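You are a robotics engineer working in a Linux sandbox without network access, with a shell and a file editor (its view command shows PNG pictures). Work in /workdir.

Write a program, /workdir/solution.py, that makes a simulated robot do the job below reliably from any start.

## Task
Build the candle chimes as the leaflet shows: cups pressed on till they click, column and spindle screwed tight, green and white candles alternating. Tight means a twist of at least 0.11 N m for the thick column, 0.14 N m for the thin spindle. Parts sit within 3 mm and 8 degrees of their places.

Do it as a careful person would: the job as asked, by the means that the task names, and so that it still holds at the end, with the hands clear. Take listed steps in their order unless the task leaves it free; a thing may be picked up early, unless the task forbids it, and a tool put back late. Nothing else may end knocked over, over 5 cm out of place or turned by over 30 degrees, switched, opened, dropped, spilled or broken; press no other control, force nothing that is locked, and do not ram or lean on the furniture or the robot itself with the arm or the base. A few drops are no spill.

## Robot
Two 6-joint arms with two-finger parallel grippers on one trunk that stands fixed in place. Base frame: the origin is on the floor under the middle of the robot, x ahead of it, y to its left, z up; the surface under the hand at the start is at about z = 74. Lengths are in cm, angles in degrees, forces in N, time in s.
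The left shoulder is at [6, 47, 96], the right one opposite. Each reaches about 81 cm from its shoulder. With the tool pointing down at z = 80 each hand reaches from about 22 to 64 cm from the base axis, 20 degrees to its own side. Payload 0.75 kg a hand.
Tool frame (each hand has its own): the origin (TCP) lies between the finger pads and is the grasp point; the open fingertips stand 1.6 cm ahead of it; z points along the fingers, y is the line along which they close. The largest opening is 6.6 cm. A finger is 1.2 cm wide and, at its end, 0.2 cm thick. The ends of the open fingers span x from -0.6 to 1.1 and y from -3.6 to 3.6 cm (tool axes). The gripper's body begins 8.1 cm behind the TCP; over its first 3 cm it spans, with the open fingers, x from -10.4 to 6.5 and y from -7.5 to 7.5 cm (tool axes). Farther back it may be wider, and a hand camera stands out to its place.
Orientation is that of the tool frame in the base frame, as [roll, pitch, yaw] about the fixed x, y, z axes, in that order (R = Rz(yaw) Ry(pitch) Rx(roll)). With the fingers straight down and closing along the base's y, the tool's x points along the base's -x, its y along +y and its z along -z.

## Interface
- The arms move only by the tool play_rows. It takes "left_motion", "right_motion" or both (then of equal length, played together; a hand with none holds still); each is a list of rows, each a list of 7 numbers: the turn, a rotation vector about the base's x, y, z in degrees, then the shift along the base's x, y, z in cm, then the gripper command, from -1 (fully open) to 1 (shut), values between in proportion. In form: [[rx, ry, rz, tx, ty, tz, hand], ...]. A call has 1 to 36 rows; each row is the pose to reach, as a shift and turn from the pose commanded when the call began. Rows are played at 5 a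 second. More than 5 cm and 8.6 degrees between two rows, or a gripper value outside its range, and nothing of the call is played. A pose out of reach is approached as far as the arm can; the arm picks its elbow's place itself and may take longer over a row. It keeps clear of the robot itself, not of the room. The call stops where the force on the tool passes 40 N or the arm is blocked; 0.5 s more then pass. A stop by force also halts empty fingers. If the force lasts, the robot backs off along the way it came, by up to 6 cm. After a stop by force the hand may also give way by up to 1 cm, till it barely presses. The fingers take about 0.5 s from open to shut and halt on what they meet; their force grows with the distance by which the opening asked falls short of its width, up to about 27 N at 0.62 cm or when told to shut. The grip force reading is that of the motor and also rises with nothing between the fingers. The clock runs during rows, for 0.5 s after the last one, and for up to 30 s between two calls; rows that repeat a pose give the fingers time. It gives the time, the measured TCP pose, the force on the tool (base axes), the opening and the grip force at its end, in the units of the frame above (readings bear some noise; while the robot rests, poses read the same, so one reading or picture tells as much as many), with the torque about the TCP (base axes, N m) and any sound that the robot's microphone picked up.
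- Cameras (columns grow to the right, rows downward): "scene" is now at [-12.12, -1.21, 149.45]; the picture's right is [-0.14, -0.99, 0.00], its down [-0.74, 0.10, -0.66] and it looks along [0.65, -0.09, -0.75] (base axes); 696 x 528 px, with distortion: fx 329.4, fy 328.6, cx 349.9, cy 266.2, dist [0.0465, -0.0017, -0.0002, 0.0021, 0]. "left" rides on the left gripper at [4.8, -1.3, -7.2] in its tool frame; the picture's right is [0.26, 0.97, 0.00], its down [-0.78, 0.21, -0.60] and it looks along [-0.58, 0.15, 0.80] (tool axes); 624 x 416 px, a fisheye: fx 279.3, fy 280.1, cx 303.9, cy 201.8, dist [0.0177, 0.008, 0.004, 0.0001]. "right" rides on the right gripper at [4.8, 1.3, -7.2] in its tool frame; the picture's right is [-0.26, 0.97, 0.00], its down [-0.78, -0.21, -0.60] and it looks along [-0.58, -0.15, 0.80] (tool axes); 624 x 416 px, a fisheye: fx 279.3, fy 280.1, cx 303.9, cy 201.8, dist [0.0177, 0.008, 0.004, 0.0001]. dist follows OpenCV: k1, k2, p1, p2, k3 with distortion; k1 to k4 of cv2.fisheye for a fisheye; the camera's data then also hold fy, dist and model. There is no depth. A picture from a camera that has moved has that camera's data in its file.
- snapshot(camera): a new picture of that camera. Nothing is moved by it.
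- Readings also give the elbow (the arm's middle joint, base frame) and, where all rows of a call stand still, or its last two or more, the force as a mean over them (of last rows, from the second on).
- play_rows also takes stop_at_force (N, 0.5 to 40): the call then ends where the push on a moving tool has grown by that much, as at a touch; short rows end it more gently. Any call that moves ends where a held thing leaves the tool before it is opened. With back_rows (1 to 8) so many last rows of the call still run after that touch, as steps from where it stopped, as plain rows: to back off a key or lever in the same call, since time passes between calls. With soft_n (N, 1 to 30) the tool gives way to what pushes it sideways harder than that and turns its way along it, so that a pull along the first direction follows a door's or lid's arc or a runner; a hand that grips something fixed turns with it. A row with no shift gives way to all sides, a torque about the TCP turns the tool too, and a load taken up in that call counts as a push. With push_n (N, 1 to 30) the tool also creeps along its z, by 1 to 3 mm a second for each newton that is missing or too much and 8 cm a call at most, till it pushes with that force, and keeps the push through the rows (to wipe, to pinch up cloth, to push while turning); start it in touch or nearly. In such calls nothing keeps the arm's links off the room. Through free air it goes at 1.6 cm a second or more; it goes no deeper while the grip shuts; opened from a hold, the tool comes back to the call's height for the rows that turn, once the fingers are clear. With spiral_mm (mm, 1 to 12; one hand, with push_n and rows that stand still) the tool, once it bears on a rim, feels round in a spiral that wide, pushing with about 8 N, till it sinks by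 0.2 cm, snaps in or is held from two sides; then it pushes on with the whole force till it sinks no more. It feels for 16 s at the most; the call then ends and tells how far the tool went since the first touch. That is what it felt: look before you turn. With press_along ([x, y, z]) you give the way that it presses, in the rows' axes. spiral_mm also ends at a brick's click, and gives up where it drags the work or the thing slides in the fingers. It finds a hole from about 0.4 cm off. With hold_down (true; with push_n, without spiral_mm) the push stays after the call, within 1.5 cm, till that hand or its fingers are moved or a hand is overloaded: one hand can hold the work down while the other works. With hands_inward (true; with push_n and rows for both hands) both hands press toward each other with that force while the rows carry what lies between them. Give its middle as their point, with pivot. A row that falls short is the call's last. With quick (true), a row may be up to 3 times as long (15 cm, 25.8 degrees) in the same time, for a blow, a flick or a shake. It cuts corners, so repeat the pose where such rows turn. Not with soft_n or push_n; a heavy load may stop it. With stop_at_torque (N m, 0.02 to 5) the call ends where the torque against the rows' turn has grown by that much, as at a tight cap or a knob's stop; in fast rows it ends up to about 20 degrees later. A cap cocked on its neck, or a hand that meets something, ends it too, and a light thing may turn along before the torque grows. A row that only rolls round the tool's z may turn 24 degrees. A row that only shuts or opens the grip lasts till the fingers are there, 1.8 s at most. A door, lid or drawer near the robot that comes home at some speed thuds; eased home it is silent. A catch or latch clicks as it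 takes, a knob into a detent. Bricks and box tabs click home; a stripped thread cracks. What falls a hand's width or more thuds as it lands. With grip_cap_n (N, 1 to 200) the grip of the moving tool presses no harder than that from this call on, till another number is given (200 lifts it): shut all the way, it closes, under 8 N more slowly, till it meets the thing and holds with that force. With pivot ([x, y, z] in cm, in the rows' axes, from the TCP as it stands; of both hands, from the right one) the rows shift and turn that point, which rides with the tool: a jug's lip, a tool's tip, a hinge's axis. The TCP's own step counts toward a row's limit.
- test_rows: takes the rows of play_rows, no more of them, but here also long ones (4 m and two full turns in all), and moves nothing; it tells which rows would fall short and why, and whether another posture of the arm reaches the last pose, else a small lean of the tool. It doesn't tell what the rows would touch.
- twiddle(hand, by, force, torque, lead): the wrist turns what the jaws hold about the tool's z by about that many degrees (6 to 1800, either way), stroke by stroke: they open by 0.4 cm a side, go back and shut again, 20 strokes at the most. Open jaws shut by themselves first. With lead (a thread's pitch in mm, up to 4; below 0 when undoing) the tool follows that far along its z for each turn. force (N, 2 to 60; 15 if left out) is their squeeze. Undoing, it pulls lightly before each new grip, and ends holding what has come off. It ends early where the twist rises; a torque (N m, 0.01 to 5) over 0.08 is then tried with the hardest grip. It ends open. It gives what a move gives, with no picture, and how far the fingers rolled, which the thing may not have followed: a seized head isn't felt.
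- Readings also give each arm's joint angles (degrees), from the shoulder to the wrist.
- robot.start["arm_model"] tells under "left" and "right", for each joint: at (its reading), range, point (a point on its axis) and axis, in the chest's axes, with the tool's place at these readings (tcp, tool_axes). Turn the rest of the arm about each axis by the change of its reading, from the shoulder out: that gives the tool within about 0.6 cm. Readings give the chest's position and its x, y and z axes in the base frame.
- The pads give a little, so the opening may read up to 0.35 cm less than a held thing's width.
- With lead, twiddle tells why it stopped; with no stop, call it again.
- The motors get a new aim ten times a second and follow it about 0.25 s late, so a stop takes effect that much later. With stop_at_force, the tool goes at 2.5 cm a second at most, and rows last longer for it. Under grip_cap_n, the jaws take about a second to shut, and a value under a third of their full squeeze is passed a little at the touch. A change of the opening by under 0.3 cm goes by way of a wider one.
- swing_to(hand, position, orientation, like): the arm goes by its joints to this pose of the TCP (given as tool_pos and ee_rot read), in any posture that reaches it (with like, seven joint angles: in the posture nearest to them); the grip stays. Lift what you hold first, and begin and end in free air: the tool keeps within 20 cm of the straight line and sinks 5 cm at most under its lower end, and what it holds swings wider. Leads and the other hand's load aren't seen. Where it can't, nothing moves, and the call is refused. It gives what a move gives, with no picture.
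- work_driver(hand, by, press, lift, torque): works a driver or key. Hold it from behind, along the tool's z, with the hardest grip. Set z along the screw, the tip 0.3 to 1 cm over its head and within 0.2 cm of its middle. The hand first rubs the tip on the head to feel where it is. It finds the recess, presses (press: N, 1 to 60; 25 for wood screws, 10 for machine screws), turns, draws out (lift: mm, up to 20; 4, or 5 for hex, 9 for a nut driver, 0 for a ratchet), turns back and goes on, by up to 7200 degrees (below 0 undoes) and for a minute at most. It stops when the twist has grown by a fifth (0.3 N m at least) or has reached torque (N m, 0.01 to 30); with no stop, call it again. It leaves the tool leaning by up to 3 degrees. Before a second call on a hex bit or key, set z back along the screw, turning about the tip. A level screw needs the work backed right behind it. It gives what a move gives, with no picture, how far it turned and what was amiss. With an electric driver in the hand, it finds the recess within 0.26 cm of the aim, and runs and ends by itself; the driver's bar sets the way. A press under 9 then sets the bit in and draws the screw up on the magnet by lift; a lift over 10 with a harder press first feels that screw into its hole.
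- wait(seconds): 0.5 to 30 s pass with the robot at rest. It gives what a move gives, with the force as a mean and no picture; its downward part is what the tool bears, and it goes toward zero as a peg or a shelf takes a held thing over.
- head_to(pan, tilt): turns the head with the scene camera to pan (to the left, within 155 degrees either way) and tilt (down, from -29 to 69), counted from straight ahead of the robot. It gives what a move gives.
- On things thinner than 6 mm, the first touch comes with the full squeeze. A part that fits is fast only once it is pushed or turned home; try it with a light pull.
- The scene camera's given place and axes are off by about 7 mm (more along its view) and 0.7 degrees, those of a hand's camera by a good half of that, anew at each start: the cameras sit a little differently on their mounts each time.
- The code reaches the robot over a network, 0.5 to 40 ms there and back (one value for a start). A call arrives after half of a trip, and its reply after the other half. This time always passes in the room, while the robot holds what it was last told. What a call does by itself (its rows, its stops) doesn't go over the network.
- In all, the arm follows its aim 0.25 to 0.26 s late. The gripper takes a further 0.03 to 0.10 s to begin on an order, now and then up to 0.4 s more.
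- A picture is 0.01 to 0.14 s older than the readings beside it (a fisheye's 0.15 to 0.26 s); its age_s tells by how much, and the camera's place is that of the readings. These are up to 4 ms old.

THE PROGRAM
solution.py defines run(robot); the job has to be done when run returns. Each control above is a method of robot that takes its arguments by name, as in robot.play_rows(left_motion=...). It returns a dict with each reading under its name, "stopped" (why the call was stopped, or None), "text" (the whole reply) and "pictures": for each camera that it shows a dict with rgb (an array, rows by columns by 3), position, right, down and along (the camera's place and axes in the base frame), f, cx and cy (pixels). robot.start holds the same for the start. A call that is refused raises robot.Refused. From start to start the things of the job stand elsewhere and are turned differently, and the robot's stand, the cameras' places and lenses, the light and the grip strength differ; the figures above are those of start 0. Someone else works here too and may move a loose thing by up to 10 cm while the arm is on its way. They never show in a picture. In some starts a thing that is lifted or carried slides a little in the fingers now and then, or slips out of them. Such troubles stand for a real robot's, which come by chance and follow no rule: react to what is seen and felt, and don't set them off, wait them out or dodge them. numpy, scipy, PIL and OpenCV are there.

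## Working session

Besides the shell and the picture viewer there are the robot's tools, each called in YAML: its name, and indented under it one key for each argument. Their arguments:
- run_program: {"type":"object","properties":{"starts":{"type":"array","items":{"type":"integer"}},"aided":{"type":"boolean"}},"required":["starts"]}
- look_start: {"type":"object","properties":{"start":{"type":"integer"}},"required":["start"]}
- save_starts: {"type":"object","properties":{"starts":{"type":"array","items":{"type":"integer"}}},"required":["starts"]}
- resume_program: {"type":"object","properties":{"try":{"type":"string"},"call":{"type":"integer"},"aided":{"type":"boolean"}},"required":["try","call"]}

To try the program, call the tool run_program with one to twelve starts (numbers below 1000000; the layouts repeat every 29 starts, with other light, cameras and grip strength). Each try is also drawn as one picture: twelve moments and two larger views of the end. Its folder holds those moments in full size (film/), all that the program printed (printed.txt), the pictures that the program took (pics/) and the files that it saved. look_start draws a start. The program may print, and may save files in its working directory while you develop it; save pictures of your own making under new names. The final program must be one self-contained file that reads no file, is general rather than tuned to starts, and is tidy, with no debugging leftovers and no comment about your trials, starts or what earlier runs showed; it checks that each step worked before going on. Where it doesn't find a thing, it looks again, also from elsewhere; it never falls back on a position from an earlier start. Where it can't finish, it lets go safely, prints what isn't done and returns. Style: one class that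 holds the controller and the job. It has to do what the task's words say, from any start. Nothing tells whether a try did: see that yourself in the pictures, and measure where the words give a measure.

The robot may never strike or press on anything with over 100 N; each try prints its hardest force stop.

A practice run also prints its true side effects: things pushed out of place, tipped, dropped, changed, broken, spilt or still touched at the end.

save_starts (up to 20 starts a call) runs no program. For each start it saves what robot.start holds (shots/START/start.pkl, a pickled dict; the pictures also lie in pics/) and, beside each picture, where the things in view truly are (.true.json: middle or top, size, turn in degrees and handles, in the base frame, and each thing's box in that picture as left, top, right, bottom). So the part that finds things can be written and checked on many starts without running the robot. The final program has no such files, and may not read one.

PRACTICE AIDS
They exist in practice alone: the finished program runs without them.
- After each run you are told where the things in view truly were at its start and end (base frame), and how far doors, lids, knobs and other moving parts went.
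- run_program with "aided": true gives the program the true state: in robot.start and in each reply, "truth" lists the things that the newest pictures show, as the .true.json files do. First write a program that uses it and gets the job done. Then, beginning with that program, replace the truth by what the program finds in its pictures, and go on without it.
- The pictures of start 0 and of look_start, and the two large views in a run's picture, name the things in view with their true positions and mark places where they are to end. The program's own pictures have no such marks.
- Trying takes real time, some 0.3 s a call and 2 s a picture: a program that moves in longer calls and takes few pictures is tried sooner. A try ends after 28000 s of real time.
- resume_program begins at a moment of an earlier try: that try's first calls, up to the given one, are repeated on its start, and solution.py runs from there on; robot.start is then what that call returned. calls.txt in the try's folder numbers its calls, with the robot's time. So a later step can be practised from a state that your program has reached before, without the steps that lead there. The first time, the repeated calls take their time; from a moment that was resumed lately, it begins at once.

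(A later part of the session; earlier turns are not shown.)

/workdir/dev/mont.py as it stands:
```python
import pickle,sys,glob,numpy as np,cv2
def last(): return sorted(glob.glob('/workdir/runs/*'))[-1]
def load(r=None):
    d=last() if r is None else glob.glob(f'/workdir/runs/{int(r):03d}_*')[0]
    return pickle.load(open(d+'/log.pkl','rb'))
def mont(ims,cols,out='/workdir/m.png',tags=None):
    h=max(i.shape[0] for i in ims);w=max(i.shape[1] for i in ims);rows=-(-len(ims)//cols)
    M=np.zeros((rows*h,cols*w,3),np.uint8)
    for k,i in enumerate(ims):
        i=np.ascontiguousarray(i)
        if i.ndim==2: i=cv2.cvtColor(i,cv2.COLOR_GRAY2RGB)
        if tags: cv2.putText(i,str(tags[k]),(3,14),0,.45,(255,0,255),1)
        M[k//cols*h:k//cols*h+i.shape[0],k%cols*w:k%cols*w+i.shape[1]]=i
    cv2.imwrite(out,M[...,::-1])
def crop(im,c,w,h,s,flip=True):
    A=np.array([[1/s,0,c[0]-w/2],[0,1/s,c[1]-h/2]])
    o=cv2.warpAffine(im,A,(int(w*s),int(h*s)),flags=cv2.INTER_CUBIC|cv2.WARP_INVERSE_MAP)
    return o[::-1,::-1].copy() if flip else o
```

```bash
cd /workdir; cat src/e_find.py; cat dev/harness.py; cat dev/lg.sh dev/sh.py
```

```text
    # ---- Finding things ----

    def lose(self, thing):
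        self.attach(thing, None, self.where(thing), np.zeros(6))
        thing.found, thing.sure, thing.tight, thing.seat = False, False, False, None

    def attitudes(self, thing, step):
        """The yaws and rolls that a loose thing may have; once the work is under way it may lie."""
        may_lie = self.surveyed and thing.entry and thing.parent is None
        return [(yaw, roll) for roll in (thing.shape.rolls if may_lie else [0])
                for yaw in range(0, 360 if roll % 180 else max(thing.period, 1), step)]

    def sight(self, view):
        """Looks for the missing things in those parts of a picture that nothing known explains."""
        def cover(solid, place):
            return 1 - cv2.dilate(silhouette(view, solid, place), np.ones((3, 3)))

        sorts = {(thing.kind, thing.material): thing for thing in self.kit
                 if not thing.found and (self.surveyed or thing.kind not in ("candle", "striker"))}
        if not sorts:
            return
        seen = ((MAP_POINTS[..., :2] > self.table[0] - [10 * (self.table[0, 0] < 25), 0])
                & (MAP_POINTS[..., :2] < self.table[1])).all(2) * cover(SHAPES["plate"], np.eye(4))
        for solid, place in self.screens(view):
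            seen = seen * cover(solid, place)
        maps = table_maps(view, seen)
        seen = maps["seen"]
        hits = [(0, place, sort) for sort, thing in sorts.items() for place in sightings(
            view, thing.shape, maps[thing.material], seen, self.attitudes(thing, 12))]
        while True:
            wanted = {(thing.kind, thing.material): thing for thing in self.kit if not thing.found}
            hits = [(*overlap(view, SHAPES[sort[0]], place, maps[sort[1]], seen, 3), sort)
                    for _, place, sort in hits if sort in wanted]
            hits = [(match, place, sort) for match, place, sort in hits if match > 0.5 and not any(
                kind == sort[0] and np.linalg.norm(carry(place, SHAPES[kind].middle) - spot) < 2
                for kind, spot in self.mirages)]
            if not hits:
                return
            match, place, sort = max(hits, key=lambda hit: hit[0])
            if match < 0.6:
                return
            self.note(view, wanted[sort], place)
            seen = seen * cover(SHAPES[sort[0]], place)
            if wanted[sort].holds and not self.surveyed:
                self.stock(view, wanted[sort], maps["green"])
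                for thing in self.things:
                    seen = seen * cover(thing.shape, self.where(thing))

    def note(self, view, thing, place):
        """Enters a newly sighted thing, whose place is as uncertain as the camera's."""
        def seen_at(errors):
            camera = self.camera_pose(view, errors)
            ray = camera[:3, :3] @ carry(inverse(view.pose), middle)
            return pose(camera[:3, 3] + ray * (middle[2] - camera[2, 3]) / ray[2])

        if self.riders(thing):
            change = turn_of(thing.local @ inverse(place))[2]
            place = place @ spin(EZ, thing.period * round(change / thing.period) if thing.period else change)
        middle, propped = carry(place, thing.shape.middle), thing.kind == "bar" or lean(place) > 1
        self.attach(thing, None, raised(place, 0.5 * (thing.kind == "bar")),
                    [8 * propped, 8 * propped, 6 * (propped or thing.period > 0), 0.5, 0.5, 0.01 + 0.5 * propped])
        self.tie(thing, self.sensitivity(seen_at, view.slots, middle))
        thing.found, thing.sighted = True, middle

    def stock(self, view, holder, green):
        """Expects a part in each socket of a holder, the green ones where the picture is greenest."""
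        kind, offsets = holder.holds
        places = [self.where(holder) @ pose((x, 0, 0.5)) for x in offsets]
        places.sort(key=lambda place: -(green * silhouette(view, SHAPES[kind], place)).sum())
        parts = sorted((thing for thing in self.kit if thing.kind == kind), key=lambda thing: thing.material)
        for thing, place in zip(parts, places):
            self.attach(thing, holder, place, [1, 1, 6 * (thing.period > 0), 0.1, 0.1, 0.04])
            thing.found, thing.sighted = True, self.middle(thing)

    def examine(self, view, thing):
        """Tries all attitudes that a thing may have and keeps the one that fits best."""
        def merit(place):
            thing.local = inverse(self.where(thing.parent)) @ place
            fits = [self.match(view, item, item.shape, self.where(item), self.screens(view, item), 1)
                    for item in group]
            return np.mean([fit.score - 0.003 * fit.surprise for fit in fits if fit] or [0])

        now, group = self.where(thing), [thing]
        if thing is self.foot:
            group = [item for item in self.kit if thing in self.lineage(item)]
        if thing.parent in self.arms:
            pinch = self.where(thing.parent) @ pose(PINCH)
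            places = [pinch @ spin(EY, turn) @ inverse(pinch) @ now for turn in range(-80, 81, 20)]
        elif thing.seat or self.riders(thing):
            half = 180 if len(group) > 1 and not thing.sure else thing.period // 2
            places = [now @ spin(EZ, turn) for turn in range(-half, half, 9)]
        else:
            height = max(0, self.cloud(thing)[:, 2].min() - TABLE) * (thing.kind in ("bar", "striker"))
            places = [raised(resting(thing.shape, self.middle(thing), *attitude), height)
                      for attitude in self.attitudes(thing, 10)]
        if len(places) > 1:
            turns = np.array([np.linalg.norm(turn_of(place @ inverse(now))) for place in places])
            merits = [merit(place) for place in places] - turns / (1500 if thing.sure else 9000)
            best = places[np.argmax(merits)] if max(merits) > max(0.33, merit(now)) else now
            thing.local = inverse(self.where(thing.parent)) @ best

    def observe(self, arm, reach=24, target=None):
        """Looks with a hand's camera and brings what is near up to date; names what it has seen."""
        def distance(thing):
            return np.linalg.norm(self.middle(thing) - view.pose[:3, 3])

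        view = self.look(arm)
        view.seen = []
        for thing in sorted(self.things, key=lambda thing: distance(thing) / thing.shape.radius * (
                1 + 2 * (thing is not self.foot) + 2 * (thing.turned or not thing.sure))):
            if distance(thing) > reach + thing.shape.radius:
                continue
            edges = outline(view, thing.shape, self.where(thing), self.screens(view, thing))
            plain = edges and edges.share > (0.25 if thing.seat else 0.6) and (
                thing is target or distance(thing) < 26 + 2 * thing.shape.radius)
            if not edges or not (thing.sure or plain or thing is self.foot):
                continue
            if thing.turned or not thing.sure:
                self.examine(view, thing)
            fit = self.track(view, thing)
            if fit and fit.good:
                thing.sure, thing.turned = thing.sure or plain, False
                view.seen.append(thing)
                if thing.kind == "candle" and plain and not thing.seat:
                    thing.material = wax_colour(view, fit) or thing.material
            elif plain and not thing.seat and thing.parent not in self.arms:
                thing.sure = False
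        if not self.surveyed:
            self.sight(view)
        return view

    def viewpoint(self, arm, point, turns=(0, -60, 60, -120, 120)):
        """What it costs an arm to see a point well with its camera, and the pose for that."""
        offset, points, options = point - arm.shoulder[:3, 3], self.obstacles(), []
        for back, height, turn in itertools.product((6, 12, 20, 30), (88, 93, 99), turns):
            yaw = heading(offset) + turn
            tool = downward((*(point - back * spin(EZ, yaw)[:3, 0])[:2], height), yaw, 15 * (back > 10))
            if self.clearance(arm, tool, FULL_OPENING, points) > 2.5 and tool[0, 3] < 56 and tool[1, 3] > -54:
                distance = np.linalg.norm(carry(tool, arm.mount[:3, 3]) - point)
                cost = self.strain(arm, tool) + distance / 8 + (distance > 28) + abs(turn) / 200
                options.append((cost + 0.3 * (arm.parked > 0), arm, tool))
        return min(options, key=lambda option: option[0], default=(np.inf, arm, None))

    def visit(self, point, turns=(0, -60, 60, -120, 120), target=None):
        """Looks at a point with the free hand that gets the best view of it."""
        cost, arm, tool = min((self.viewpoint(arm, point, turns) for arm in self.arms if not self.load(arm)),
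                              key=lambda way: way[0])
        if cost == np.inf:
            return None
        arm.opening = FULL_OPENING
        self.travel(arm, tool)
        return self.observe(arm, 38, target)

    def search_views(self, thing):
        """Views in which to look for a thing: where it was, from the head, then all over the table."""
        if self.surveyed:
            yield self.visit(self.middle(thing))
        for arm in self.arms:
            self.park(arm, 49)
        yield self.look()
        for x, turns in ((24, (-120, 120)), (44, (-60, 60)), (62, (0,))):
            for y in (0, 20, 40, -20, -40, -58):
                yield self.visit(np.array([x, y, TABLE]), turns)

    def find(self, thing):
        """Looks for a thing, from more and more places, until a hand has seen it closely."""
        views, self.mirages = filter(None, self.search_views(thing)), []
        while not thing.sure:
            if thing.found:
                for turns in ((0, -60, 60, -120, 120), (-35, 35, -95, 95)):
                    if not thing.sure:
                        self.visit(self.middle(thing), turns, thing)
                if not thing.sure:
                    self.mirages.append((thing.kind, thing.sighted))
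                    self.lose(thing)
            else:
                view = next(views, None)
                if view is None:
                    raise LookupError(f"{thing.name} is nowhere to be seen")
                self.sight(view)

    def find_all(self):
        """Makes sure of everything, beginning near the hand that is out."""
        while doubtful := [thing for thing in self.kit if not thing.sure and thing.kind != "rest"]:
            hand = self.where(min(self.arms, key=lambda arm: arm.parked))[:3, 3]
            self.find(min(doubtful, key=lambda thing: (
                (thing not in self.things) * (1 + thing.found), np.linalg.norm(self.middle(thing) - hand))))

    def survey(self):
        """Finds everything on the table and calibrates the arms on it."""
        for arm in self.arms:
            self.park(arm, 49)
        view = self.look()
        self.table = table_top(table_maps(view, 1)["bare"])
        self.sight(view)
        if not self.foot.found:
            self.find(self.foot)
        for arm in sorted(self.arms, key=lambda arm: arm.side * self.middle(self.foot)[1]):
            for turns in ((0,), (30, 60), (-30, -60)):
                cost, _, tool = self.viewpoint(arm, self.middle(self.foot), turns)
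                if cost < np.inf:
                    self.travel(arm, tool)
                    view = self.observe(arm, 40)
            self.track_fingers(view)
        self.find_all()
        self.surveyed = True
        return True
import sys,pickle,time,os,copy
sys.path.insert(0,'/workdir/dev')
import main
from main import *
np.set_printoptions(precision=2,suppress=True,linewidth=200)
KIND={'chimes foot':'foot','candle cup':'cup','bell':'bell','thick column':'column','thin spindle':'spindle','green chime candle':'candle','white chime candle':'candle','clover striker':'striker','fan wheel':'wheel','bell bar':'bar'}
LOG=None
def log(*a):
    global LOG
    if LOG is None: LOG=open('log.txt','w')
    print(*a,file=LOG,flush=True)
class Spy:
    def __init__(s,r): s.r=r; s.start=r.start; s.Refused=r.Refused; s.n=0; s.truth=r.start.get('truth'); s.calls=[]; s.loud=True; s.limit=1e9
    def __getattr__(s,k):
        def f(**kw):
            r=getattr(s.r,k)(**kw); s.n+=1; s.truth=r.get('truth')
            s.calls.append((s.n,k,kw,{a:b for a,b in r.items() if a not in('pictures',)}))
            if r.get('time',0)>s.limit or os.path.exists('/workdir/STOP'): print('LIMIT'); raise KeyboardInterrupt
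            e=[l for l in r['text'].split('\n') if not l.startswith(('time','left_','right_','chest','head','left joints','right joints','truth','taken'))]
            if e:
                log(s.n,'  >>',e)
                if s.loud: print(s.n,'  >>',e)
            return r
        return f
class Dev(ChimesBuilder):
    def __init__(s,robot,ckpt=None):
        spy=Spy(robot); s.cur=None; os.makedirs('ov',exist_ok=True)
        if ckpt:
            d=pickle.load(open(ckpt,'rb')); spy.n=d.pop('n'); s.__dict__.update(d); s.robot=spy
            for t in s.kit: t.shape=SHAPES[t.kind]; vars(t).update({k:v for k,v in vars(PARTS[t.kind]).items() if k!='material'})
        else: super().__init__(spy)
    def state(s):
        d={k:v for k,v in s.__dict__.items() if k not in('robot','cur')}; d['n']=s.robot.n
        sh=[t.shape for t in s.kit]
        for t in s.kit: t.shape=None
        b=pickle.dumps(d)
        for t,x in zip(s.kit,sh): t.shape=x
        return b
    def ckpt(s,tag=''):
        open(f'ck_{s.robot.n}.pkl','wb').write(s.state()); log('CKPT',s.robot.n,tag,s.reading['time'])
    def flush(s):
        if s.cur is not None: cv2.imwrite(f'ov/{s.cur.n:04d}.jpg',s.cur.ov[::-1,::-1,::-1] if s.cur.arm else s.cur.ov[...,::-1],[1,92])
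        s.cur=None
    def view_of(s,picture,arm):
        s.flush(); v=super().view_of(picture,arm); v.n=s.robot.n; v.ov=cv2.resize(v.rgb,None,fx=2,fy=2,interpolation=cv2.INTER_CUBIC); s.cur=v
        cov=s.covariance; s.covariance=np.float32(cov)
        pickle.dump((s.state(),dict(picture,rgb=cv2.imencode('.png',picture['rgb'])[1]),arm and arm.name,s.robot.truth),open(f'ov/{v.n:04d}.pkl','wb')); s.covariance=cov
        return v
    def true(s,thing):
        m=carry(s.where(thing),thing.shape.middle)
        c=[t for t in (s.robot.truth or []) if KIND.get(t['name'])==thing.kind]
        return min(c,key=lambda t:np.linalg.norm(m-t['centre']),default=None)
    def cmp(s,thing):
        W=s.where(thing); m=carry(W,thing.shape.middle); t=s.true(thing)
        return f"{thing.name} est {m} yaw {heading(W[:2,0]):.1f} lean {lean(W):.1f}"+(f" | true {t['centre']} {t['yaw']} {t['tilt']}" if t else '')
    def match(s,view,item,solid,place,*a,**k):
        f=super().match(view,item,solid,place,*a,**k)
        if f: f.item=item
        return f
    def learn(s,view,f):
        super().learn(view,f)
        if f:
            item=f.item
            for u in project(view,carry(s.where(item) if hasattr(item,'kind') and f.good else f.pose,f.edges.points)): cv2.circle(view.ov,(int(u[0]*2+1),int(u[1]*2+1)),1,(0,0,255) if f.good else (255,0,0),-1)
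            log(view.n,'  fit','ok ' if f.good else 'BAD','sc %.2f sur %.1f vis %.2f d %.0f'%(f.score,f.surprise,f.edges.share,np.linalg.norm(f.pose[:3,3]-view.pose[:3,3])),f.twist,s.cmp(item) if hasattr(item,'kind') else 'finger')
        return f
    def finish(s):
        s.flush(); pickle.dump(s.robot.calls,open('calls.pkl','wb'))
# lg.sh run from to [pattern]
awk -v a=$2 -v b=$3 '$1+0>=a && $1+0<=b' /workdir/runs/$1*/log.txt | grep -E "${4:-##|>>}" | sed -E 's/ +/ /g; s/\[ /[/g' | cut -c1-${5:-190}
"""sh.py run n ... [run n ...] [-z]: montage of overlays"""
import sys,glob,cv2; sys.path.insert(0,'/workdir/dev')
from mont import *
z='-z' in sys.argv; fs=[]; tags=[]
for a in sys.argv[1:]:
    if '_' in a: d=a
    elif a[0]!='-': fs.append(f'/workdir/runs/{d}/ov/{int(a):04d}.jpg'); tags.append(d.split('start')[1]+':'+a)
ims=[cv2.imread(f)[...,::-1] for f in fs]
if z: ims=[i[220:680,330:950] for i in ims]
elif len(ims)>1: ims=[cv2.resize(i,(624,416),interpolation=cv2.INTER_AREA) for i in ims]
mont(ims,min(len(ims),2 if len(ims)==4 else 3),tags=tags)
```

```bash
cd /workdir; sh dev/lg.sh 037_start30 530 740 '##|>>|misfit' 170 | head -90
```

```text
532 ## taken 1.08 [0.47 -0.05 -0.18 -0.11 -0.14 -0.02] t=889
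534 ## picked 1.08 [1. -0.71 -0.18 -0.16 -0.1 -0.03] t=891
534 ## lower candle 2 on cup 4 t=891
536 misfit [0.07 3.77] lean 161 [0.6, -3.6, 4.7]
538 misfit [0.18 2.32] lean 161 [0.7, -4.0, 4.4]
542 misfit [0.13 1.56] lean 158 [1.2, -2.0, 14.3]
544 misfit [0.09 2.46] lean 158 [2.1, -4.9, -5.3]
544 ## SAY Trying again: candle 2 has not gone onto its seat.
544 ## lower candle 2 on cup 4 t=907
546 misfit [0.06 3.6 ] lean 158 [1.6, -3.5, 5.3]
548 misfit [0.02 2.15] lean 158 [1.1, -3.2, 4.7]
550 misfit [0.31 1.51] lean 156 [1.5, -0.3, 12.4]
552 misfit [0.33 2.5 ] lean 154 [-0.6, -1.0, -8.2]
552 ## SAY Trying again: candle 2 has not gone onto its seat.
552 ## lower candle 2 on cup 4 t=918
554 misfit [0.23 3.62] lean 155 [0.8, -3.7, 4.5]
557 misfit [0.18 2.07] lean 154 [1.6, -8.5, -4.7]
559 misfit [0.44 1.54] lean 150 [1.4, -1.1, 12.0]
561 misfit [0.83 2.57] lean 148 [-0.5, 2.7, -8.3]
561 ## SAY Trying again: candle 2 has not gone onto its seat.
561 ## lower candle 2 on cup 4 t=929
563 misfit [0.11 3.42] lean 149 [1.2, -3.7, 6.1]
565 misfit [0.08 2.1 ] lean 149 [-0.7, -2.2, 4.6]
571 misfit [0.25 1.57] lean 145 [0.5, -1.3, 14.0]
573 misfit [0.26 2.58] lean 144 [2.9, -5.0, -6.3]
573 ## SAY Trying again: candle 2 has not gone onto its seat.
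573 ## lower candle 2 on cup 4 t=944
575 misfit [0.17 3.51] lean 143 [0.0, -0.9, 4.0]
577 misfit [0.24 2.19] lean 143 [-2.5, 14.1, 3.2]
581 misfit [0.09 1.6 ] lean 140 [-0.6, -0.6, 14.4]
583 misfit [0.3 2.45] lean 139 [-0.1, 2.6, -8.3]
583 ## SAY Trying again: candle 2 has not gone onto its seat.
583 ## lower candle 2 on cup 4 t=957
585 misfit [0.32 3.98] lean 139 [-0.7, -3.8, 5.0]
587 misfit [0.16 2.47] lean 139 [0.3, -3.7, 5.2]
590 misfit [0.33 1.53] lean 136 [0.7, -0.1, 12.5]
592 misfit [0.35 2.69] lean 136 [-0.7, 1.6, -7.4]
592 ## SAY Trying again: candle 2 has not gone onto its seat.
592 ## lower candle 2 on cup 4 t=969
592 ## lowered False [0.28 -0.22 2.69] F [-0.7, 1.6, -7.4] [70.88 26.21 107.4 -68.03 20.16 93.46] t=969
592 ## lower candle 2 on [28.84 18. ] t=969
596 misfit [0.47 1.98] lean 137 [3.5, -1.4, 4.7]
597 ## lowered True [-0.03 0.18 0.12] F [7.7, -1.8, 12.5] [36.18 38.16 97.35 29.45 77.07 -141.76] t=983
601 ## left [0.06 0.32 0. ] candle 2 est [28.9 18.32 77.1 ] yaw 0.0 lean 0.0 | true [28.9, 18.4, 77.1] 150.0 0 t=986
601 ## take left candle 2 tilt 20 w 1.08 [46.99 29.57 102.26 8.24 64.72 -151.66] t=986
609 ## taken 1.06 [-0.34 -0.07 -0.09 -0.13 0.09 0.11] t=997
611 ## picked 1.06 [0.34 -0.84 -0.1 -0.18 -0.03 0.1 ] t=999
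611 ## lower candle 2 on cup 4 t=999
614 misfit [0.45 3.3 ] lean 161 [0.9, -3.6, 5.0]
616 misfit [0.26 2.14] lean 161 [0.6, -4.6, 5.0]
619 misfit [0.29 0.66] lean 160 [2.3, -2.9, 5.3]
621 misfit [0.21 0.06] lean 158 [2.5, -9.9, 5.2]
621 ## lowered True [0.06 0.2 0.06] F [2.5, -9.9, 5.2] [68.97 34.2 88.95 -22.87 43.1 62.48] t=1015
625 ## left [-0.03 0.15 -0.12] candle 2 est [29.82 0.88 79.08] yaw -6.0 lean 2.2 | true [29.7, 1.0, 79.2] -38.0 0 t=1018
625 ## SAY unseat candle 2
625 ## unseat candle 2 est [29.82 0.88 79.08] yaw -6.0 lean 2.2 | true [29.7, 1.0, 79.2] -38.0 0 t=1018
625 ## take left candle 2 tilt 20 w 1.08 [70.03 33.32 91.4 -26.67 41.26 67.05] t=1018
632 ## taken 1.06 [-0.24 0.04 0.3 0.06 0.09 -0.02] t=1028
634 ## picked 1.06 [-0.76 -2.08 0.29 0.01 0.08 0.08] t=1030
634 ## lower candle 2 on cup 4 t=1030
636 misfit [0.17 4.17] lean 161 [0.4, -4.4, 5.8]
639 misfit [0.09 2.27] lean 161 [1.7, -5.6, 4.7]
642 misfit [0.27 0.81] lean 159 [1.2, -2.7, 5.2]
644 misfit [0.23 0.1 ] lean 158 [4.7, -13.1, -1.1]
644 ## lowered True [-0.11 0.2 0.1 ] F [4.7, -13.1, -1.1] [68.9 33.74 90.23 -23.52 41.38 63.47] t=1043
648 ## left [-0.03 0.14 -0.11] candle 2 est [29.9 0.76 79.08] yaw -6.1 lean 2.2 | true [29.7, 1.0, 79.2] -39.0 0 t=1047
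648 ## take left candle 3 tilt 20 w 1.08 [46.31 35.73 89.53 -13.68 34.8 28.93] t=1047
654 ## taken 1.06 [0.1 -0.3 -0.28 -0.13 -0.06 -0.01] t=1058
656 ## picked 1.06 [0.48 -1.42 -0.28 -0.26 -0.05 0.01] t=1060
656 ## lower candle 3 on cup 3 t=1060
658 misfit [0.26 3.56] lean 162 [2.1, -2.9, 4.4]
662 misfit [0.36 1.83] lean 162 [-4.1, 5.1, 0.3]
668 misfit [0.21 1.55] lean 160 [11.6, -13.9, 17.6]
670 misfit [0.55 2.91] lean 160 [-4.3, 5.0, -6.6]
670 ## SAY Trying again: candle 3 has not gone onto its seat.
670 ## lower candle 3 on cup 3 t=1080
672 misfit [0.28 3.72] lean 160 [3.6, -4.9, 5.1]
674 misfit [0.15 2.16] lean 160 [4.7, -5.0, 4.6]
677 misfit [0.19 1.59] lean 159 [7.7, -9.4, 14.9]
679 misfit [0.33 2.62] lean 159 [-1.3, 1.1, -7.9]
679 ## SAY Trying again: candle 3 has not gone onto its seat.
679 ## lower candle 3 on cup 3 t=1092
681 misfit [0.09 3.32] lean 159 [1.4, -1.1, 3.5]
684 misfit [0.24 1.99] lean 159 [-1.4, 2.5, -7.6]
690 misfit [0.35 1.59] lean 157 [10.1, -11.3, 17.6]
692 misfit [0.6 2.66] lean 157 [11.4, -14.8, -3.9]
692 ## SAY Trying again: candle 3 has not gone onto its seat.
692 ## lower candle 3 on cup 3 t=1108
694 misfit [0.31 3.69] lean 157 [4.1, -5.6, 4.6]
698 misfit [0.33 1.89] lean 156 [-19.5, 20.9, -0.6]
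```

```bash
cd /workdir; python3 dev/sh.py 037_start30 538 542 559 621 668 698; sh dev/lg.sh 037_start30 538 542 'fit|settle' 190; sh dev/lg.sh 037_start30 662 668 'fit|settle' 190
```

```text
538 fit ok sc 0.77 sur 6.6 vis 0.40 d 20 [0.11 -0.06 0. 0.08 -0. 0.08] foot 1 est [33.94 3.98 75.1 ] yaw -2.3 lean 0.0 | true [34.0, 4.0, 75.1] 80.0 0
538 fit ok sc 0.70 sur 2.3 vis 0.15 d 15 [0.18 -0.02 -0.28 0.02 -0. 0.03] bar 1 est [33.95 3.94 82.47] yaw -96.8 lean 0.5 | true [34.0, 4.0, 82.5] 83.0 0
538 fit ok sc 0.43 sur 0.0 vis 0.04 d 14 [0.01 -0. -0. 0. 0.01 0. ] spindle 1 est [33.93 3.98 86.46] yaw -2.4 lean 0.0
538 fit ok sc 0.70 sur 0.1 vis 0.18 d 31 [0.2 -0.09 0. -0.04 0. 0.04] rack 1 est [46.02 12.86 74.94] yaw 77.8 lean 0.0
538 fit ok sc 0.66 sur 0.2 vis 0.83 d 14 [-0.01 0.01 -0. -0.01 0.01 0.03] candle 2 est [29.97 0.35 81.55] yaw 132.6 lean 0.7 | true [30.1, 0.4, 81.4] -48.0 2
538 fit ok sc 0.59 sur 0.4 vis 0.48 d 19 [-0.03 0.04 -0.03 -0.02 -0.01 0.03] column 1 est [33.92 3.97 79.19] yaw -2.4 lean 0.1 | true [34.0, 4.0, 79.2] -58.0 0
538 fit ok sc 0.66 sur 0.9 vis 0.57 d 14 [0.08 0.01 0.08 0. -0.01 0.03] bell 1 est [33.48 -0.6 83.53] yaw -96.7 lean 0.2 | true [33.6, -0.5, 83.6] 9.0 0
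538 fit ok sc 0.85 sur 0.7 vis 0.38 d 16 [0.02 -0.05 -0.05 0.03 0.02 0.01] bell 2 est [34.5 8.34 83.53] yaw -96.7 lean 0.3 | true [34.6, 8.4, 83.6] 110.0 0
538 fit BAD sc 0.23 sur 9.5 vis 0.89 d 17 [-0.01 -0.03 -2.75 -0.23 0.19 0.06] cup 4 est [30.09 0.43 76.2 ] yaw -2.4 lean 0.6 | true [29.8, 1.0, 76.2] 176.0 0
538 fit BAD sc 0.24 sur 0.3 vis 1.00 d 19 [-0.02 -0.01 -0.44 0.02 0.01 0.03] cup 1 est [30.38 7.82 76.19] yaw -2.4 lean 0.2 | true [31.0, 8.3, 76.2] -93.0 0
538 fit BAD sc 0.04 sur 0.1 vis 0.05 d 22 [-0.01 -0. -0.23 -0.02 -0.02 -0. ] cup 3 est [37.48 0.15 76.19] yaw -2.4 lean 0.2 | true [37.0, -0.2, 76.2] -24.0 0
538 fit BAD sc 0.09 sur 0.1 vis 0.75 d 23 [0.01 -0.01 -0.15 0.05 0.01 -0.03] cup 2 est [37.77 7.52 76.23] yaw -2.4 lean 0.3 | true [38.3, 7.0, 76.2] 130.0 0
538 fit BAD sc 0.23 sur 9.5 vis 0.89 d 17 [-0.01 -0.03 -2.75 -0.23 0.19 0.06] cup 4 est [30.09 0.43 76.2 ] yaw -2.4 lean 0.6 | true [29.8, 1.0, 76.2] 176.0 0
538 misfit [0.18 2.32] lean 161 [0.7, -4.0, 4.4]
540 settle 2 [-0.1 0.02 0. 0.02 -0.02 -0.04]
542 fit ok sc 0.79 sur 0.7 vis 0.39 d 19 [0.02 0.12 -0.01 0.03 -0.01 0.02] foot 1 est [33.95 3.98 75.1 ] yaw -2.4 lean 0.0 | true [34.0, 4.0, 75.1] 80.0 0
542 fit ok sc 0.83 sur 0.3 vis 0.14 d 14 [0.08 -0.1 -0.17 0. 0. -0. ] bar 1 est [33.95 3.94 82.46] yaw -96.8 lean 0.6 | true [34.0, 4.0, 82.5] 83.0 0
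542 fit ok sc 0.38 sur 0.0 vis 0.04 d 14 [-0. -0. 0. 0. -0. -0.] spindle 1 est [33.94 3.98 86.46] yaw -2.5 lean 0.0
542 fit ok sc 0.73 sur 0.1 vis 0.14 d 30 [0.17 -0.09 0.06 -0.05 -0. 0.04] rack 1 est [46.02 12.86 74.94] yaw 77.8 lean 0.0
542 fit ok sc 0.70 sur 10.4 vis 0.83 d 14 [2.83 2.59 0.63 -0.27 0.28 0.03] candle 2 est [30.28 0.19 80.77] yaw 133.4 lean 3.0 | true [30.4, 0.2, 80.7] -48.0 5
542 fit ok sc 0.62 sur 0.5 vis 0.49 d 18 [0.01 0.03 -0.01 -0.04 -0.01 0.02] column 1 est [33.93 3.96 79.19] yaw -2.5 lean 0.1 | true [34.0, 4.0, 79.2] -58.0 0
542 fit ok sc 0.61 sur 0.4 vis 0.57 d 13 [0.11 -0.07 0.02 -0.01 -0.01 0.01] bell 1 est [33.47 -0.6 83.53] yaw -96.8 lean 0.2 | true [33.6, -0.5, 83.6] 9.0 0
542 fit ok sc 0.84 sur 0.1 vis 0.34 d 15 [0.02 -0.07 0.01 0.01 0.01 -0. ] bell 2 est [34.51 8.34 83.53] yaw -96.8 lean 0.3 | true [34.6, 8.4, 83.6] 110.0 0
542 fit BAD sc 0.20 sur 8.6 vis 0.89 d 16 [-0.03 -0.04 -2.72 -0.21 0.19 0.03] cup 4 est [30.09 0.43 76.2 ] yaw -2.5 lean 0.6 | true [29.8, 1.0, 76.2] 176.0 0
542 fit BAD sc 0.28 sur 9.9 vis 1.00 d 18 [-0.04 0.04 -2.67 0.17 0.12 0.1 ] cup 1 est [30.39 7.82 76.19] yaw -2.5 lean 0.2 | true [31.0, 8.3, 76.2] -93.0 0
542 fit BAD sc 0.00 sur 0.0 vis 0.07 d 21 [-0. -0. -0.04 -0. -0. 0. ] cup 3 est [37.47 0.13 76.19] yaw -2.5 lean 0.2 | true [37.0, -0.2, 76.2] -24.0 0
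542 fit BAD sc 0.13 sur 0.0 vis 0.79 d 22 [-0.01 -0.01 -0.01 0.02 0.01 -0.01] cup 2 est [37.78 7.51 76.23] yaw -2.5 lean 0.3 | true [38.3, 7.0, 76.2] 130.0 0
542 fit BAD sc 0.20 sur 8.6 vis 0.89 d 16 [-0.03 -0.04 -2.72 -0.21 0.19 0.03] cup 4 est [30.09 0.43 76.2 ] yaw -2.5 lean 0.6 | true [29.8, 1.0, 76.2] 176.0 0
542 misfit [0.13 1.56] lean 158 [1.2, -2.0, 14.3]
662 fit ok sc 0.69 sur 1.0 vis 0.27 d 19 [-0.2 -0.03 0.02 -0.01 -0.04 0.02] foot 1 est [34.07 3.87 75.1 ] yaw -5.7 lean 0.0 | true [34.0, 4.0, 75.1] 80.0 0
662 fit ok sc 0.78 sur 2.8 vis 0.19 d 13 [0.08 0.06 0.1 -0.03 0. 0.04] bar 1 est [34.04 3.83 82.46] yaw -96.6 lean 1.4 | true [34.0, 3.9, 82.5] 83.0 0
662 fit ok sc 0.66 sur 0.0 vis 0.14 d 12 [0. -0. -0.01 -0. -0.01 -0. ] spindle 1 est [34.04 3.87 86.45] yaw -5.7 lean 0.1
662 fit ok sc 0.62 sur 2.1 vis 0.49 d 17 [0.03 -0.09 0.01 0.07 0.01 0.04] column 1 est [34.04 3.86 79.18] yaw -5.7 lean 0.1 | true [34.0, 4.0, 79.2] -58.0 0
662 fit ok sc 0.73 sur 0.3 vis 0.81 d 14 [-0.25 0.09 0.05 0.03 -0. 0.03] candle 3 est [37.42 0.16 81.04] yaw -50.6 lean 0.5 | true [37.3, 0.3, 81.0] 129.0 2
662 fit ok sc 0.87 sur 0.7 vis 1.00 d 13 [-0.1 0.06 -0.07 0.05 -0.02 0.03] bell 2 est [34.61 8.25 83.52] yaw -96.6 lean 0.6 | true [34.6, 8.4, 83.6] 110.0 0
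662 fit ok sc 0.63 sur 1.1 vis 0.34 d 14 [-0.02 0.04 -0.04 -0. -0.01 0.02] bell 1 est [33.59 -0.71 83.52] yaw -96.7 lean 0.5 | true [33.6, -0.6, 83.6] 9.0 0
662 fit BAD sc 0.20 sur 0.0 vis 0.30 d 16 [-0.01 0.02 0.02 -0. 0. 0. ] cup 2 est [38.1 7.18 76.24] yaw -5.8 lean 0.3 | true [38.3, 7.0, 76.2] 130.0 0
662 fit BAD sc 0.34 sur 0.3 vis 0.86 d 17 [0.04 -0.04 -0.07 0.01 0. 0.04] cup 3 est [37.37 -0.16 76.2 ] yaw -5.8 lean 0.2 | true [37.0, -0.3, 76.2] -24.0 0
662 fit BAD sc 0.27 sur 0.0 vis 0.66 d 20 [0.01 -0. -0.02 0.01 0. 0. ] cup 1 est [30.75 7.9 76.2 ] yaw -5.8 lean 0.0 | true [31.0, 8.3, 76.2] -93.0 0
662 fit BAD sc 0.19 sur 0.1 vis 0.53 d 21 [0. -0. 0.02 -0.01 -0.01 -0. ] cup 4 est [30.02 0.55 76.2 ] yaw -5.8 lean 0.6 | true [29.8, 1.0, 76.2] 176.0 0
662 fit BAD sc 0.34 sur 0.3 vis 0.86 d 17 [0.04 -0.04 -0.07 0.01 0. 0.04] cup 3 est [37.37 -0.16 76.2 ] yaw -5.8 lean 0.2 | true [37.0, -0.3, 76.2] -24.0 0
662 misfit [0.36 1.83] lean 162 [-4.1, 5.1, 0.3]
666 settle 4 [-0.38 0.27 0.12 -0.08 -0.18 0.06]
668 fit ok sc 0.69 sur 1.3 vis 0.26 d 18 [-0.14 -0.11 0. 0.03 0.02 -0.05] foot 1 est [34.08 3.88 75.1 ] yaw -5.8 lean 0.0 | true [34.0, 4.0, 75.1] 80.0 0
668 fit ok sc 0.71 sur 0.9 vis 0.20 d 12 [0.1 0.11 0.15 -0.01 0. 0.02] bar 1 est [34.06 3.83 82.46] yaw -96.6 lean 1.3 | true [34.0, 3.9, 82.5] 83.0 0
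668 fit ok sc 0.67 sur 0.3 vis 0.11 d 12 [-0.01 -0.03 0.01 0.01 -0. -0.01] spindle 1 est [34.05 3.87 86.45] yaw -5.7 lean 0.1
668 fit ok sc 0.63 sur 2.7 vis 0.50 d 17 [0.02 -0.08 0. 0.07 0. 0.04] column 1 est [34.05 3.87 79.18] yaw -5.7 lean 0.1 | true [34.0, 4.0, 79.2] -58.0 0
668 fit ok sc 0.77 sur 13.2 vis 0.83 d 14 [3.17 -0.32 -0.78 0.07 0.33 0.07] candle 3 est [37.44 -0.11 80.75] yaw -51.2 lean 2.6 | true [37.3, 0.0, 80.7] 130.0 5
668 fit ok sc 0.87 sur 0.6 vis 1.00 d 12 [-0.04 0.08 -0.08 0.04 -0.02 0.02] bell 2 est [34.62 8.26 83.52] yaw -96.6 lean 0.6 | true [34.6, 8.4, 83.6] 110.0 0
668 fit ok sc 0.72 sur 0.0 vis 0.22 d 13 [0.03 0.02 0.02 0.01 0. 0. ] bell 1 est [33.61 -0.71 83.52] yaw -96.6 lean 0.5 | true [33.6, -0.6, 83.6] 9.0 0
668 fit BAD sc 0.18 sur 0.1 vis 0.23 d 16 [-0. 0.01 0.02 -0. 0.01 -0.02] cup 2 est [38.11 7.19 76.24] yaw -5.7 lean 0.3 | true [38.3, 7.0, 76.2] 130.0 0
668 fit BAD sc 0.25 sur 0.2 vis 0.89 d 17 [0.03 -0.02 -0.08 -0.01 -0. 0.01] cup 3 est [37.39 -0.16 76.2 ] yaw -5.7 lean 0.2 | true [37.0, -0.3, 76.2] -24.0 0
668 fit BAD sc 0.28 sur 0.1 vis 0.70 d 20 [-0.02 0.02 0.04 -0.01 -0. 0. ] cup 1 est [30.76 7.9 76.2 ] yaw -5.7 lean 0.0 | true [31.0, 8.3, 76.2] -93.0 0
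668 fit BAD sc 0.26 sur 0.0 vis 0.59 d 20 [0. 0. 0.02 -0. -0. -0. ] cup 4 est [30.03 0.55 76.2 ] yaw -5.7 lean 0.6 | true [29.8, 1.0, 76.2] 176.0 0
668 fit BAD sc 0.25 sur 0.2 vis 0.89 d 17 [0.03 -0.02 -0.08 -0.01 -0. 0.01] cup 3 est [37.39 -0.16 76.2 ] yaw -5.7 lean 0.2 | true [37.0, -0.3, 76.2] -24.0 0
668 misfit [0.21 1.55] lean 160 [11.6, -13.9, 17.6]
```

```bash
cd /workdir; grep -E "fit .* foot 1" runs/037_start30/log.txt | awk '$1>200 && $1<540' | sed -E 's/ +/ /g; s/\[ /[/g' | python3 -c "
import sys,re
last=None
for l in sys.stdin:
    m=re.search(r'yaw (\S+) lean \S+ \| true \[.*\] (\S+) ',l)
    if not m: continue
    e=(float(m[1])-float(m[2])+45)%90-45
    if last is None or abs(e-last)>1.2: print(l.split()[0],l.split()[2:10],m[1],m[2],round(e,1)); last=e
"; sh dev/lg.sh 037_start30 400 480 '##' 150
```

```text
210 ['ok', 'sc', '0.92', 'sur', '0.3', 'vis', '0.35', 'd'] 12.1 102.0 0.1
230 ['ok', 'sc', '0.81', 'sur', '1.5', 'vis', '0.31', 'd'] 13.3 102.0 1.3
239 ['ok', 'sc', '0.81', 'sur', '1.1', 'vis', '0.31', 'd'] 17.1 101.0 6.1
249 ['ok', 'sc', '0.78', 'sur', '2.9', 'vis', '0.31', 'd'] 12.4 100.0 2.4
258 ['ok', 'sc', '0.90', 'sur', '0.9', 'vis', '0.42', 'd'] 11.1 100.0 1.1
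274 ['ok', 'sc', '0.92', 'sur', '1.1', 'vis', '0.31', 'd'] 9.8 100.0 -0.2
335 ['ok', 'sc', '0.86', 'sur', '0.6', 'vis', '0.30', 'd'] 15.1 100.0 5.1
353 ['ok', 'sc', '0.84', 'sur', '1.2', 'vis', '0.31', 'd'] 16.2 98.0 8.2
363 ['ok', 'sc', '0.87', 'sur', '0.4', 'vis', '0.31', 'd'] 13.1 98.0 5.1
371 ['ok', 'sc', '0.82', 'sur', '0.2', 'vis', '0.32', 'd'] 15.0 98.0 7.0
384 ['ok', 'sc', '0.82', 'sur', '1.3', 'vis', '0.29', 'd'] 14.1 100.0 4.1
393 ['ok', 'sc', '0.75', 'sur', '0.3', 'vis', '0.43', 'd'] 11.6 100.0 1.6
400 ['ok', 'sc', '0.70', 'sur', '1.1', 'vis', '0.29', 'd'] 0.7 86.0 4.7
403 ['ok', 'sc', '0.76', 'sur', '0.8', 'vis', '0.29', 'd'] -8.4 86.0 -4.4
406 ['ok', 'sc', '0.74', 'sur', '0.3', 'vis', '0.30', 'd'] -4.5 82.0 3.5
409 ['ok', 'sc', '0.77', 'sur', '0.8', 'vis', '0.30', 'd'] -12.6 82.0 -4.6
412 ['ok', 'sc', '0.76', 'sur', '0.2', 'vis', '0.41', 'd'] -8.2 82.0 -0.2
422 ['ok', 'sc', '0.70', 'sur', '0.1', 'vis', '0.30', 'd'] 1.2 82.0 9.2
425 ['ok', 'sc', '0.76', 'sur', '0.2', 'vis', '0.30', 'd'] -8.3 82.0 -0.3
427 ['ok', 'sc', '0.70', 'sur', '0.7', 'vis', '0.31', 'd'] 0.6 80.0 10.6
430 ['ok', 'sc', '0.78', 'sur', '0.1', 'vis', '0.43', 'd'] -7.1 80.0 2.9
486 ['ok', 'sc', '0.73', 'sur', '3.3', 'vis', '0.34', 'd'] -9.9 80.0 0.1
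497 ['ok', 'sc', '0.41', 'sur', '2.4', 'vis', '0.36', 'd'] -2.6 80.0 7.4
402 ## roll 0.45 False q6 -72 tw -0.04 5.42 [86.0, -52.0, 105.0, None] t=669
405 ## roll 0.45 False q6 -78 tw -0.02 5.42 [82.0, -56.0, 92.0, None] t=673
408 ## roll 0.45 True q6 -87 tw 0.33 5.47 [82.0, -56.0, 92.0, None] t=678
418 ## roll 0.45 False q6 92 tw 0.01 5.52 [82.0, -56.0, 91.0, None] t=695
421 ## roll 0.45 False q6 90 tw -0.05 5.42 [82.0, -56.0, 86.0, None] t=699
424 ## roll 0.45 True q6 87 tw 0.33 5.45 [82.0, -56.0, 86.0, None] t=704
426 ## roll 0.45 True q6 84 tw 0.74 5.5 [80.0, -58.0, 84.0, None] t=708
432 ## take right bell 2 tilt 0 w 3.25 [48.44 26.39 118.08 1.39 35.56 -81.71] t=719
441 ## taken 3.24 [-0.32 -0.36 0.3 -0.13 0.12 0.05] t=740
443 ## picked 3.24 [-0.13 -0.47 0.3 -0.08 0.01 -0.13] t=742
443 ## lower bell 2 on [29.96 -10. ] t=742
446 ## lowered True [0.1 -0.16 0.06] F [-1.0, -2.2, 11.4] [56.84 36.3 97.87 0.78 45.6 -58.21] t=747
450 ## left [0.1 -0.11 0. ] bell 2 est [30.06 -10.11 75.34] yaw 0.0 lean 0.0 | true [30.2, -10.2, 75.3] 102.0 0 t=751
450 ## take left bell 2 tilt 20 w 3.25 [67.27 55.72 60.93 1.21 42.59 -7.96] t=751
459 ## taken 3.31 [0.24 -0.06 -0.09 0.12 -0.09 0.04] t=773
461 ## picked 3.31 [-0.1 -0.1 -0.09 0.01 0.01 -0.02] t=775
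461 ## lower bell 2 on bar 1 t=775
471 ## lowered True [0.02 0.07 0.06] F [1.7, -1.8, 12.0] [52.7 23.19 104.7 5.53 31.41 -17.99] t=791
475 ## left [0.02 0.01 0.1 ] bell 2 est [34.51 8.37 83.59] yaw -96.9 lean 0.2 | true [34.6, 8.4, 83.6] 110.0 0 t=795
475 ## take right bell 1 tilt 0 w 3.25 [36.68 21.54 128.36 1.42 30.19 -63.49] t=795
```

```bash
cd /workdir; python3 dev/sh.py 037_start30 486 495 497 353 422 538; sh dev/lg.sh 037_start30 486 499 'fit|settle|##' 190 | grep -E "foot|cup|bar|##"
```

```text
486 fit ok sc 0.73 sur 3.3 vis 0.34 d 23 [-0.02 -0.02 -0.04 0.03 0.16 -0.09] foot 1 est [33.95 4.04 75.1 ] yaw -9.9 lean 0.0 | true [34.0, 4.0, 75.1] 80.0 0
486 fit ok sc 0.56 sur 0.1 vis 0.14 d 16 [0.01 -0.03 0.15 -0.01 -0.01 0. ] bar 1 est [33.96 3.98 82.45] yaw -96.8 lean 0.0 | true [34.0, 4.0, 82.5] 83.0 0
486 fit ok sc 0.44 sur 0.3 vis 1.00 d 21 [-0. 0.02 -0.12 -0.01 -0.03 0.04] cup 3 est [36.94 -0.22 76.19] yaw -10.0 lean 0.2 | true [37.0, -0.2, 76.2] -24.0 0
486 fit ok sc 0.73 sur 0.2 vis 1.00 d 21 [0.05 0.03 -0.06 -0. 0.01 0.01] cup 4 est [29.65 1.04 76.2 ] yaw -10.1 lean 0.6 | true [29.8, 1.0, 76.2] 176.0 0
486 fit ok sc 0.72 sur 0.1 vis 0.60 d 24 [0.02 -0.01 -0.02 0. 0. 0.02] cup 1 est [30.94 8.33 76.19] yaw -10.1 lean 0.2 | true [31.0, 8.3, 76.2] -93.0 0
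488 fit ok sc 0.74 sur 0.9 vis 0.32 d 21 [-0.08 0.03 -0.01 -0. -0.04 0.03] foot 1 est [33.94 4.04 75.1 ] yaw -10.1 lean 0.0 | true [34.0, 4.0, 75.1] 80.0 0
488 fit BAD sc 0.34 sur 0.1 vis 0.06 d 15 [0.04 -0. 0. 0. -0.01 0. ] bar 1 est [33.95 3.99 82.45] yaw -96.8 lean 0.0 | true [34.0, 4.0, 82.5] 83.0 0
488 fit ok sc 0.40 sur 1.3 vis 1.00 d 19 [0. 0.03 -0.05 -0.03 -0.06 0.12] cup 3 est [36.92 -0.23 76.19] yaw -10.2 lean 0.2 | true [37.0, -0.2, 76.2] -24.0 0
488 fit ok sc 0.67 sur 0.7 vis 0.89 d 19 [0.06 0.01 0.04 0.01 -0.05 0.09] cup 4 est [29.65 1.04 76.2 ] yaw -10.1 lean 0.6 | true [29.8, 1.0, 76.2] 176.0 0
488 fit BAD sc 0.23 sur 0.0 vis 0.05 d 22 [-0. 0. 0. -0. -0. 0.] cup 2 est [38.22 7.04 76.23] yaw -10.1 lean 0.3 | true [38.3, 7.0, 76.2] 130.0 0
488 fit ok sc 0.75 sur 0.3 vis 0.87 d 23 [0.02 0.02 0.04 -0.01 -0.02 0.03] cup 1 est [30.93 8.32 76.19] yaw -10.1 lean 0.2 | true [31.0, 8.3, 76.2] -93.0 0
488 fit ok sc 0.43 sur 2.4 vis 0.18 d 15 [0.1 0.03 -9.53 -0. -0.02 0.01] bar 1 est [33.95 3.99 82.45] yaw -106.3 lean 0.0 | true [34.0, 4.0, 82.5] 83.0 0
493 fit ok sc 0.77 sur 0.3 vis 0.31 d 20 [-0.13 -0.01 -0. 0.01 0.01 0.01] foot 1 est [33.93 4.05 75.1 ] yaw -10.1 lean 0.0 | true [34.0, 4.0, 75.1] 80.0 0
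493 fit ok sc 0.38 sur 0.6 vis 0.11 d 14 [-0.06 0.06 0.07 0.02 0.02 0. ] bar 1 est [33.95 4. 82.45] yaw -106.3 lean 0.0 | true [34.0, 4.0, 82.5] 83.0 0
493 fit ok sc 0.67 sur 1.4 vis 1.00 d 18 [0.06 0.03 0.04 -0. -0.06 0.12] cup 4 est [29.65 1.03 76.2 ] yaw -10.1 lean 0.6 | true [29.8, 1.0, 76.2] 176.0 0
493 fit ok sc 0.39 sur 0.4 vis 1.00 d 19 [-0.01 0.01 -0.03 -0.02 -0.03 0.07] cup 3 est [36.93 -0.23 76.19] yaw -10.1 lean 0.2 | true [37.0, -0.2, 76.2] -24.0 0
493 fit ok sc 0.70 sur 0.3 vis 0.60 d 22 [0.02 0.04 0.05 -0.02 -0.02 0.03] cup 1 est [30.93 8.32 76.19] yaw -10.0 lean 0.2 | true [31.0, 8.3, 76.2] -93.0 0
493 fit ok sc 0.42 sur 0.0 vis 0.26 d 22 [-0. 0.01 0.01 -0. -0. 0. ] cup 2 est [38.21 7.04 76.23] yaw -10.0 lean 0.3 | true [38.3, 7.0, 76.2] 130.0 0
495 fit ok sc 0.77 sur 0.2 vis 0.33 d 21 [-0.11 -0.04 0.01 0.01 -0. 0.01] foot 1 est [33.94 4.05 75.1 ] yaw -10.0 lean 0.0 | true [34.0, 4.0, 75.1] 80.0 0
495 fit BAD sc 0.20 sur 0.2 vis 0.13 d 15 [0.01 -0.02 0.74 0. -0.01 0. ] bar 1 est [33.96 4. 82.45] yaw -106.2 lean 0.0 | true [34.0, 4.0, 82.5] 83.0 0
495 fit BAD sc 0.21 sur 8.6 vis 1.00 d 19 [-0.02 0.01 -2.36 -0.17 0.18 -0. ] cup 4 est [30.07 0.53 76.2 ] yaw -2.6 lean 0.6 | true [29.8, 1.0, 76.2] 176.0 0
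495 fit BAD sc 0.18 sur 4.7 vis 1.00 d 20 [0.01 -0. -1.68 -0.15 -0.15 0.07] cup 3 est [37.45 0.22 76.19] yaw -2.6 lean 0.2 | true [37.0, -0.2, 76.2] -24.0 0
495 fit BAD sc 0.17 sur 1.6 vis 0.34 d 22 [0. 0.01 -0.93 0.07 0.02 0.08] cup 1 est [30.39 7.92 76.19] yaw -2.6 lean 0.2 | true [31.0, 8.3, 76.2] -93.0 0
495 fit BAD sc 0.06 sur 0.1 vis 0.30 d 23 [-0. -0.01 0.27 -0.02 0.01 0.01] cup 2 est [37.78 7.6 76.23] yaw -2.6 lean 0.3 | true [38.3, 7.0, 76.2] 130.0 0
495 fit ok sc 0.52 sur 0.3 vis 0.13 d 15 [0.04 0. 0.8 -0.01 -0.02 0.01] bar 1 est [33.94 4.02 82.45] yaw -96.6 lean 0.1 | true [34.0, 4.0, 82.5] 83.0 0
495 ## SAY Trying again: bell 1 has not gone onto its seat.
495 ## lower bell 1 on bar 1 t=828
495 ## lowered False [-0.2 -0.65 2.18] F [0.9, 1.5, -7.1] [60.02 44.6 59.27 1.2 76.19 -23.37] t=828
495 ## lower bell 1 on [31.96 -12. ] t=828
497 fit ok sc 0.41 sur 2.4 vis 0.36 d 24 [0.11 0.09 0. 0.03 -0.13 -0.02] foot 1 est [33.93 4.04 75.1 ] yaw -2.6 lean 0.0 | true [34.0, 4.0, 75.1] 80.0 0
497 fit ok sc 0.60 sur 2.0 vis 0.61 d 21 [-0.24 -0.15 -0.18 -0.04 -0.01 0.04] bar 1 est [33.94 3.99 82.45] yaw -96.7 lean 0.1 | true [34.0, 4.0, 82.5] 83.0 0
497 fit BAD sc 0.05 sur 1.2 vis 0.16 d 20 [0. -0. -0.85 -0.07 0.08 -0.01] cup 4 est [30.06 0.5 76.2 ] yaw -2.6 lean 0.6 | true [29.8, 1.0, 76.2] 176.0 0
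497 fit BAD sc 0.07 sur 0.3 vis 1.00 d 21 [0. -0.01 0.34 0.03 0.01 0. ] cup 3 est [37.45 0.19 76.19] yaw -2.6 lean 0.2 | true [37.0, -0.2, 76.2] -24.0 0
498 ## lowered True [-0.03 -0.11 0.09] F [-4.2, -4.0, 12.0] [51.64 34.31 102.26 5.91 39.69 -21.19] t=838
```

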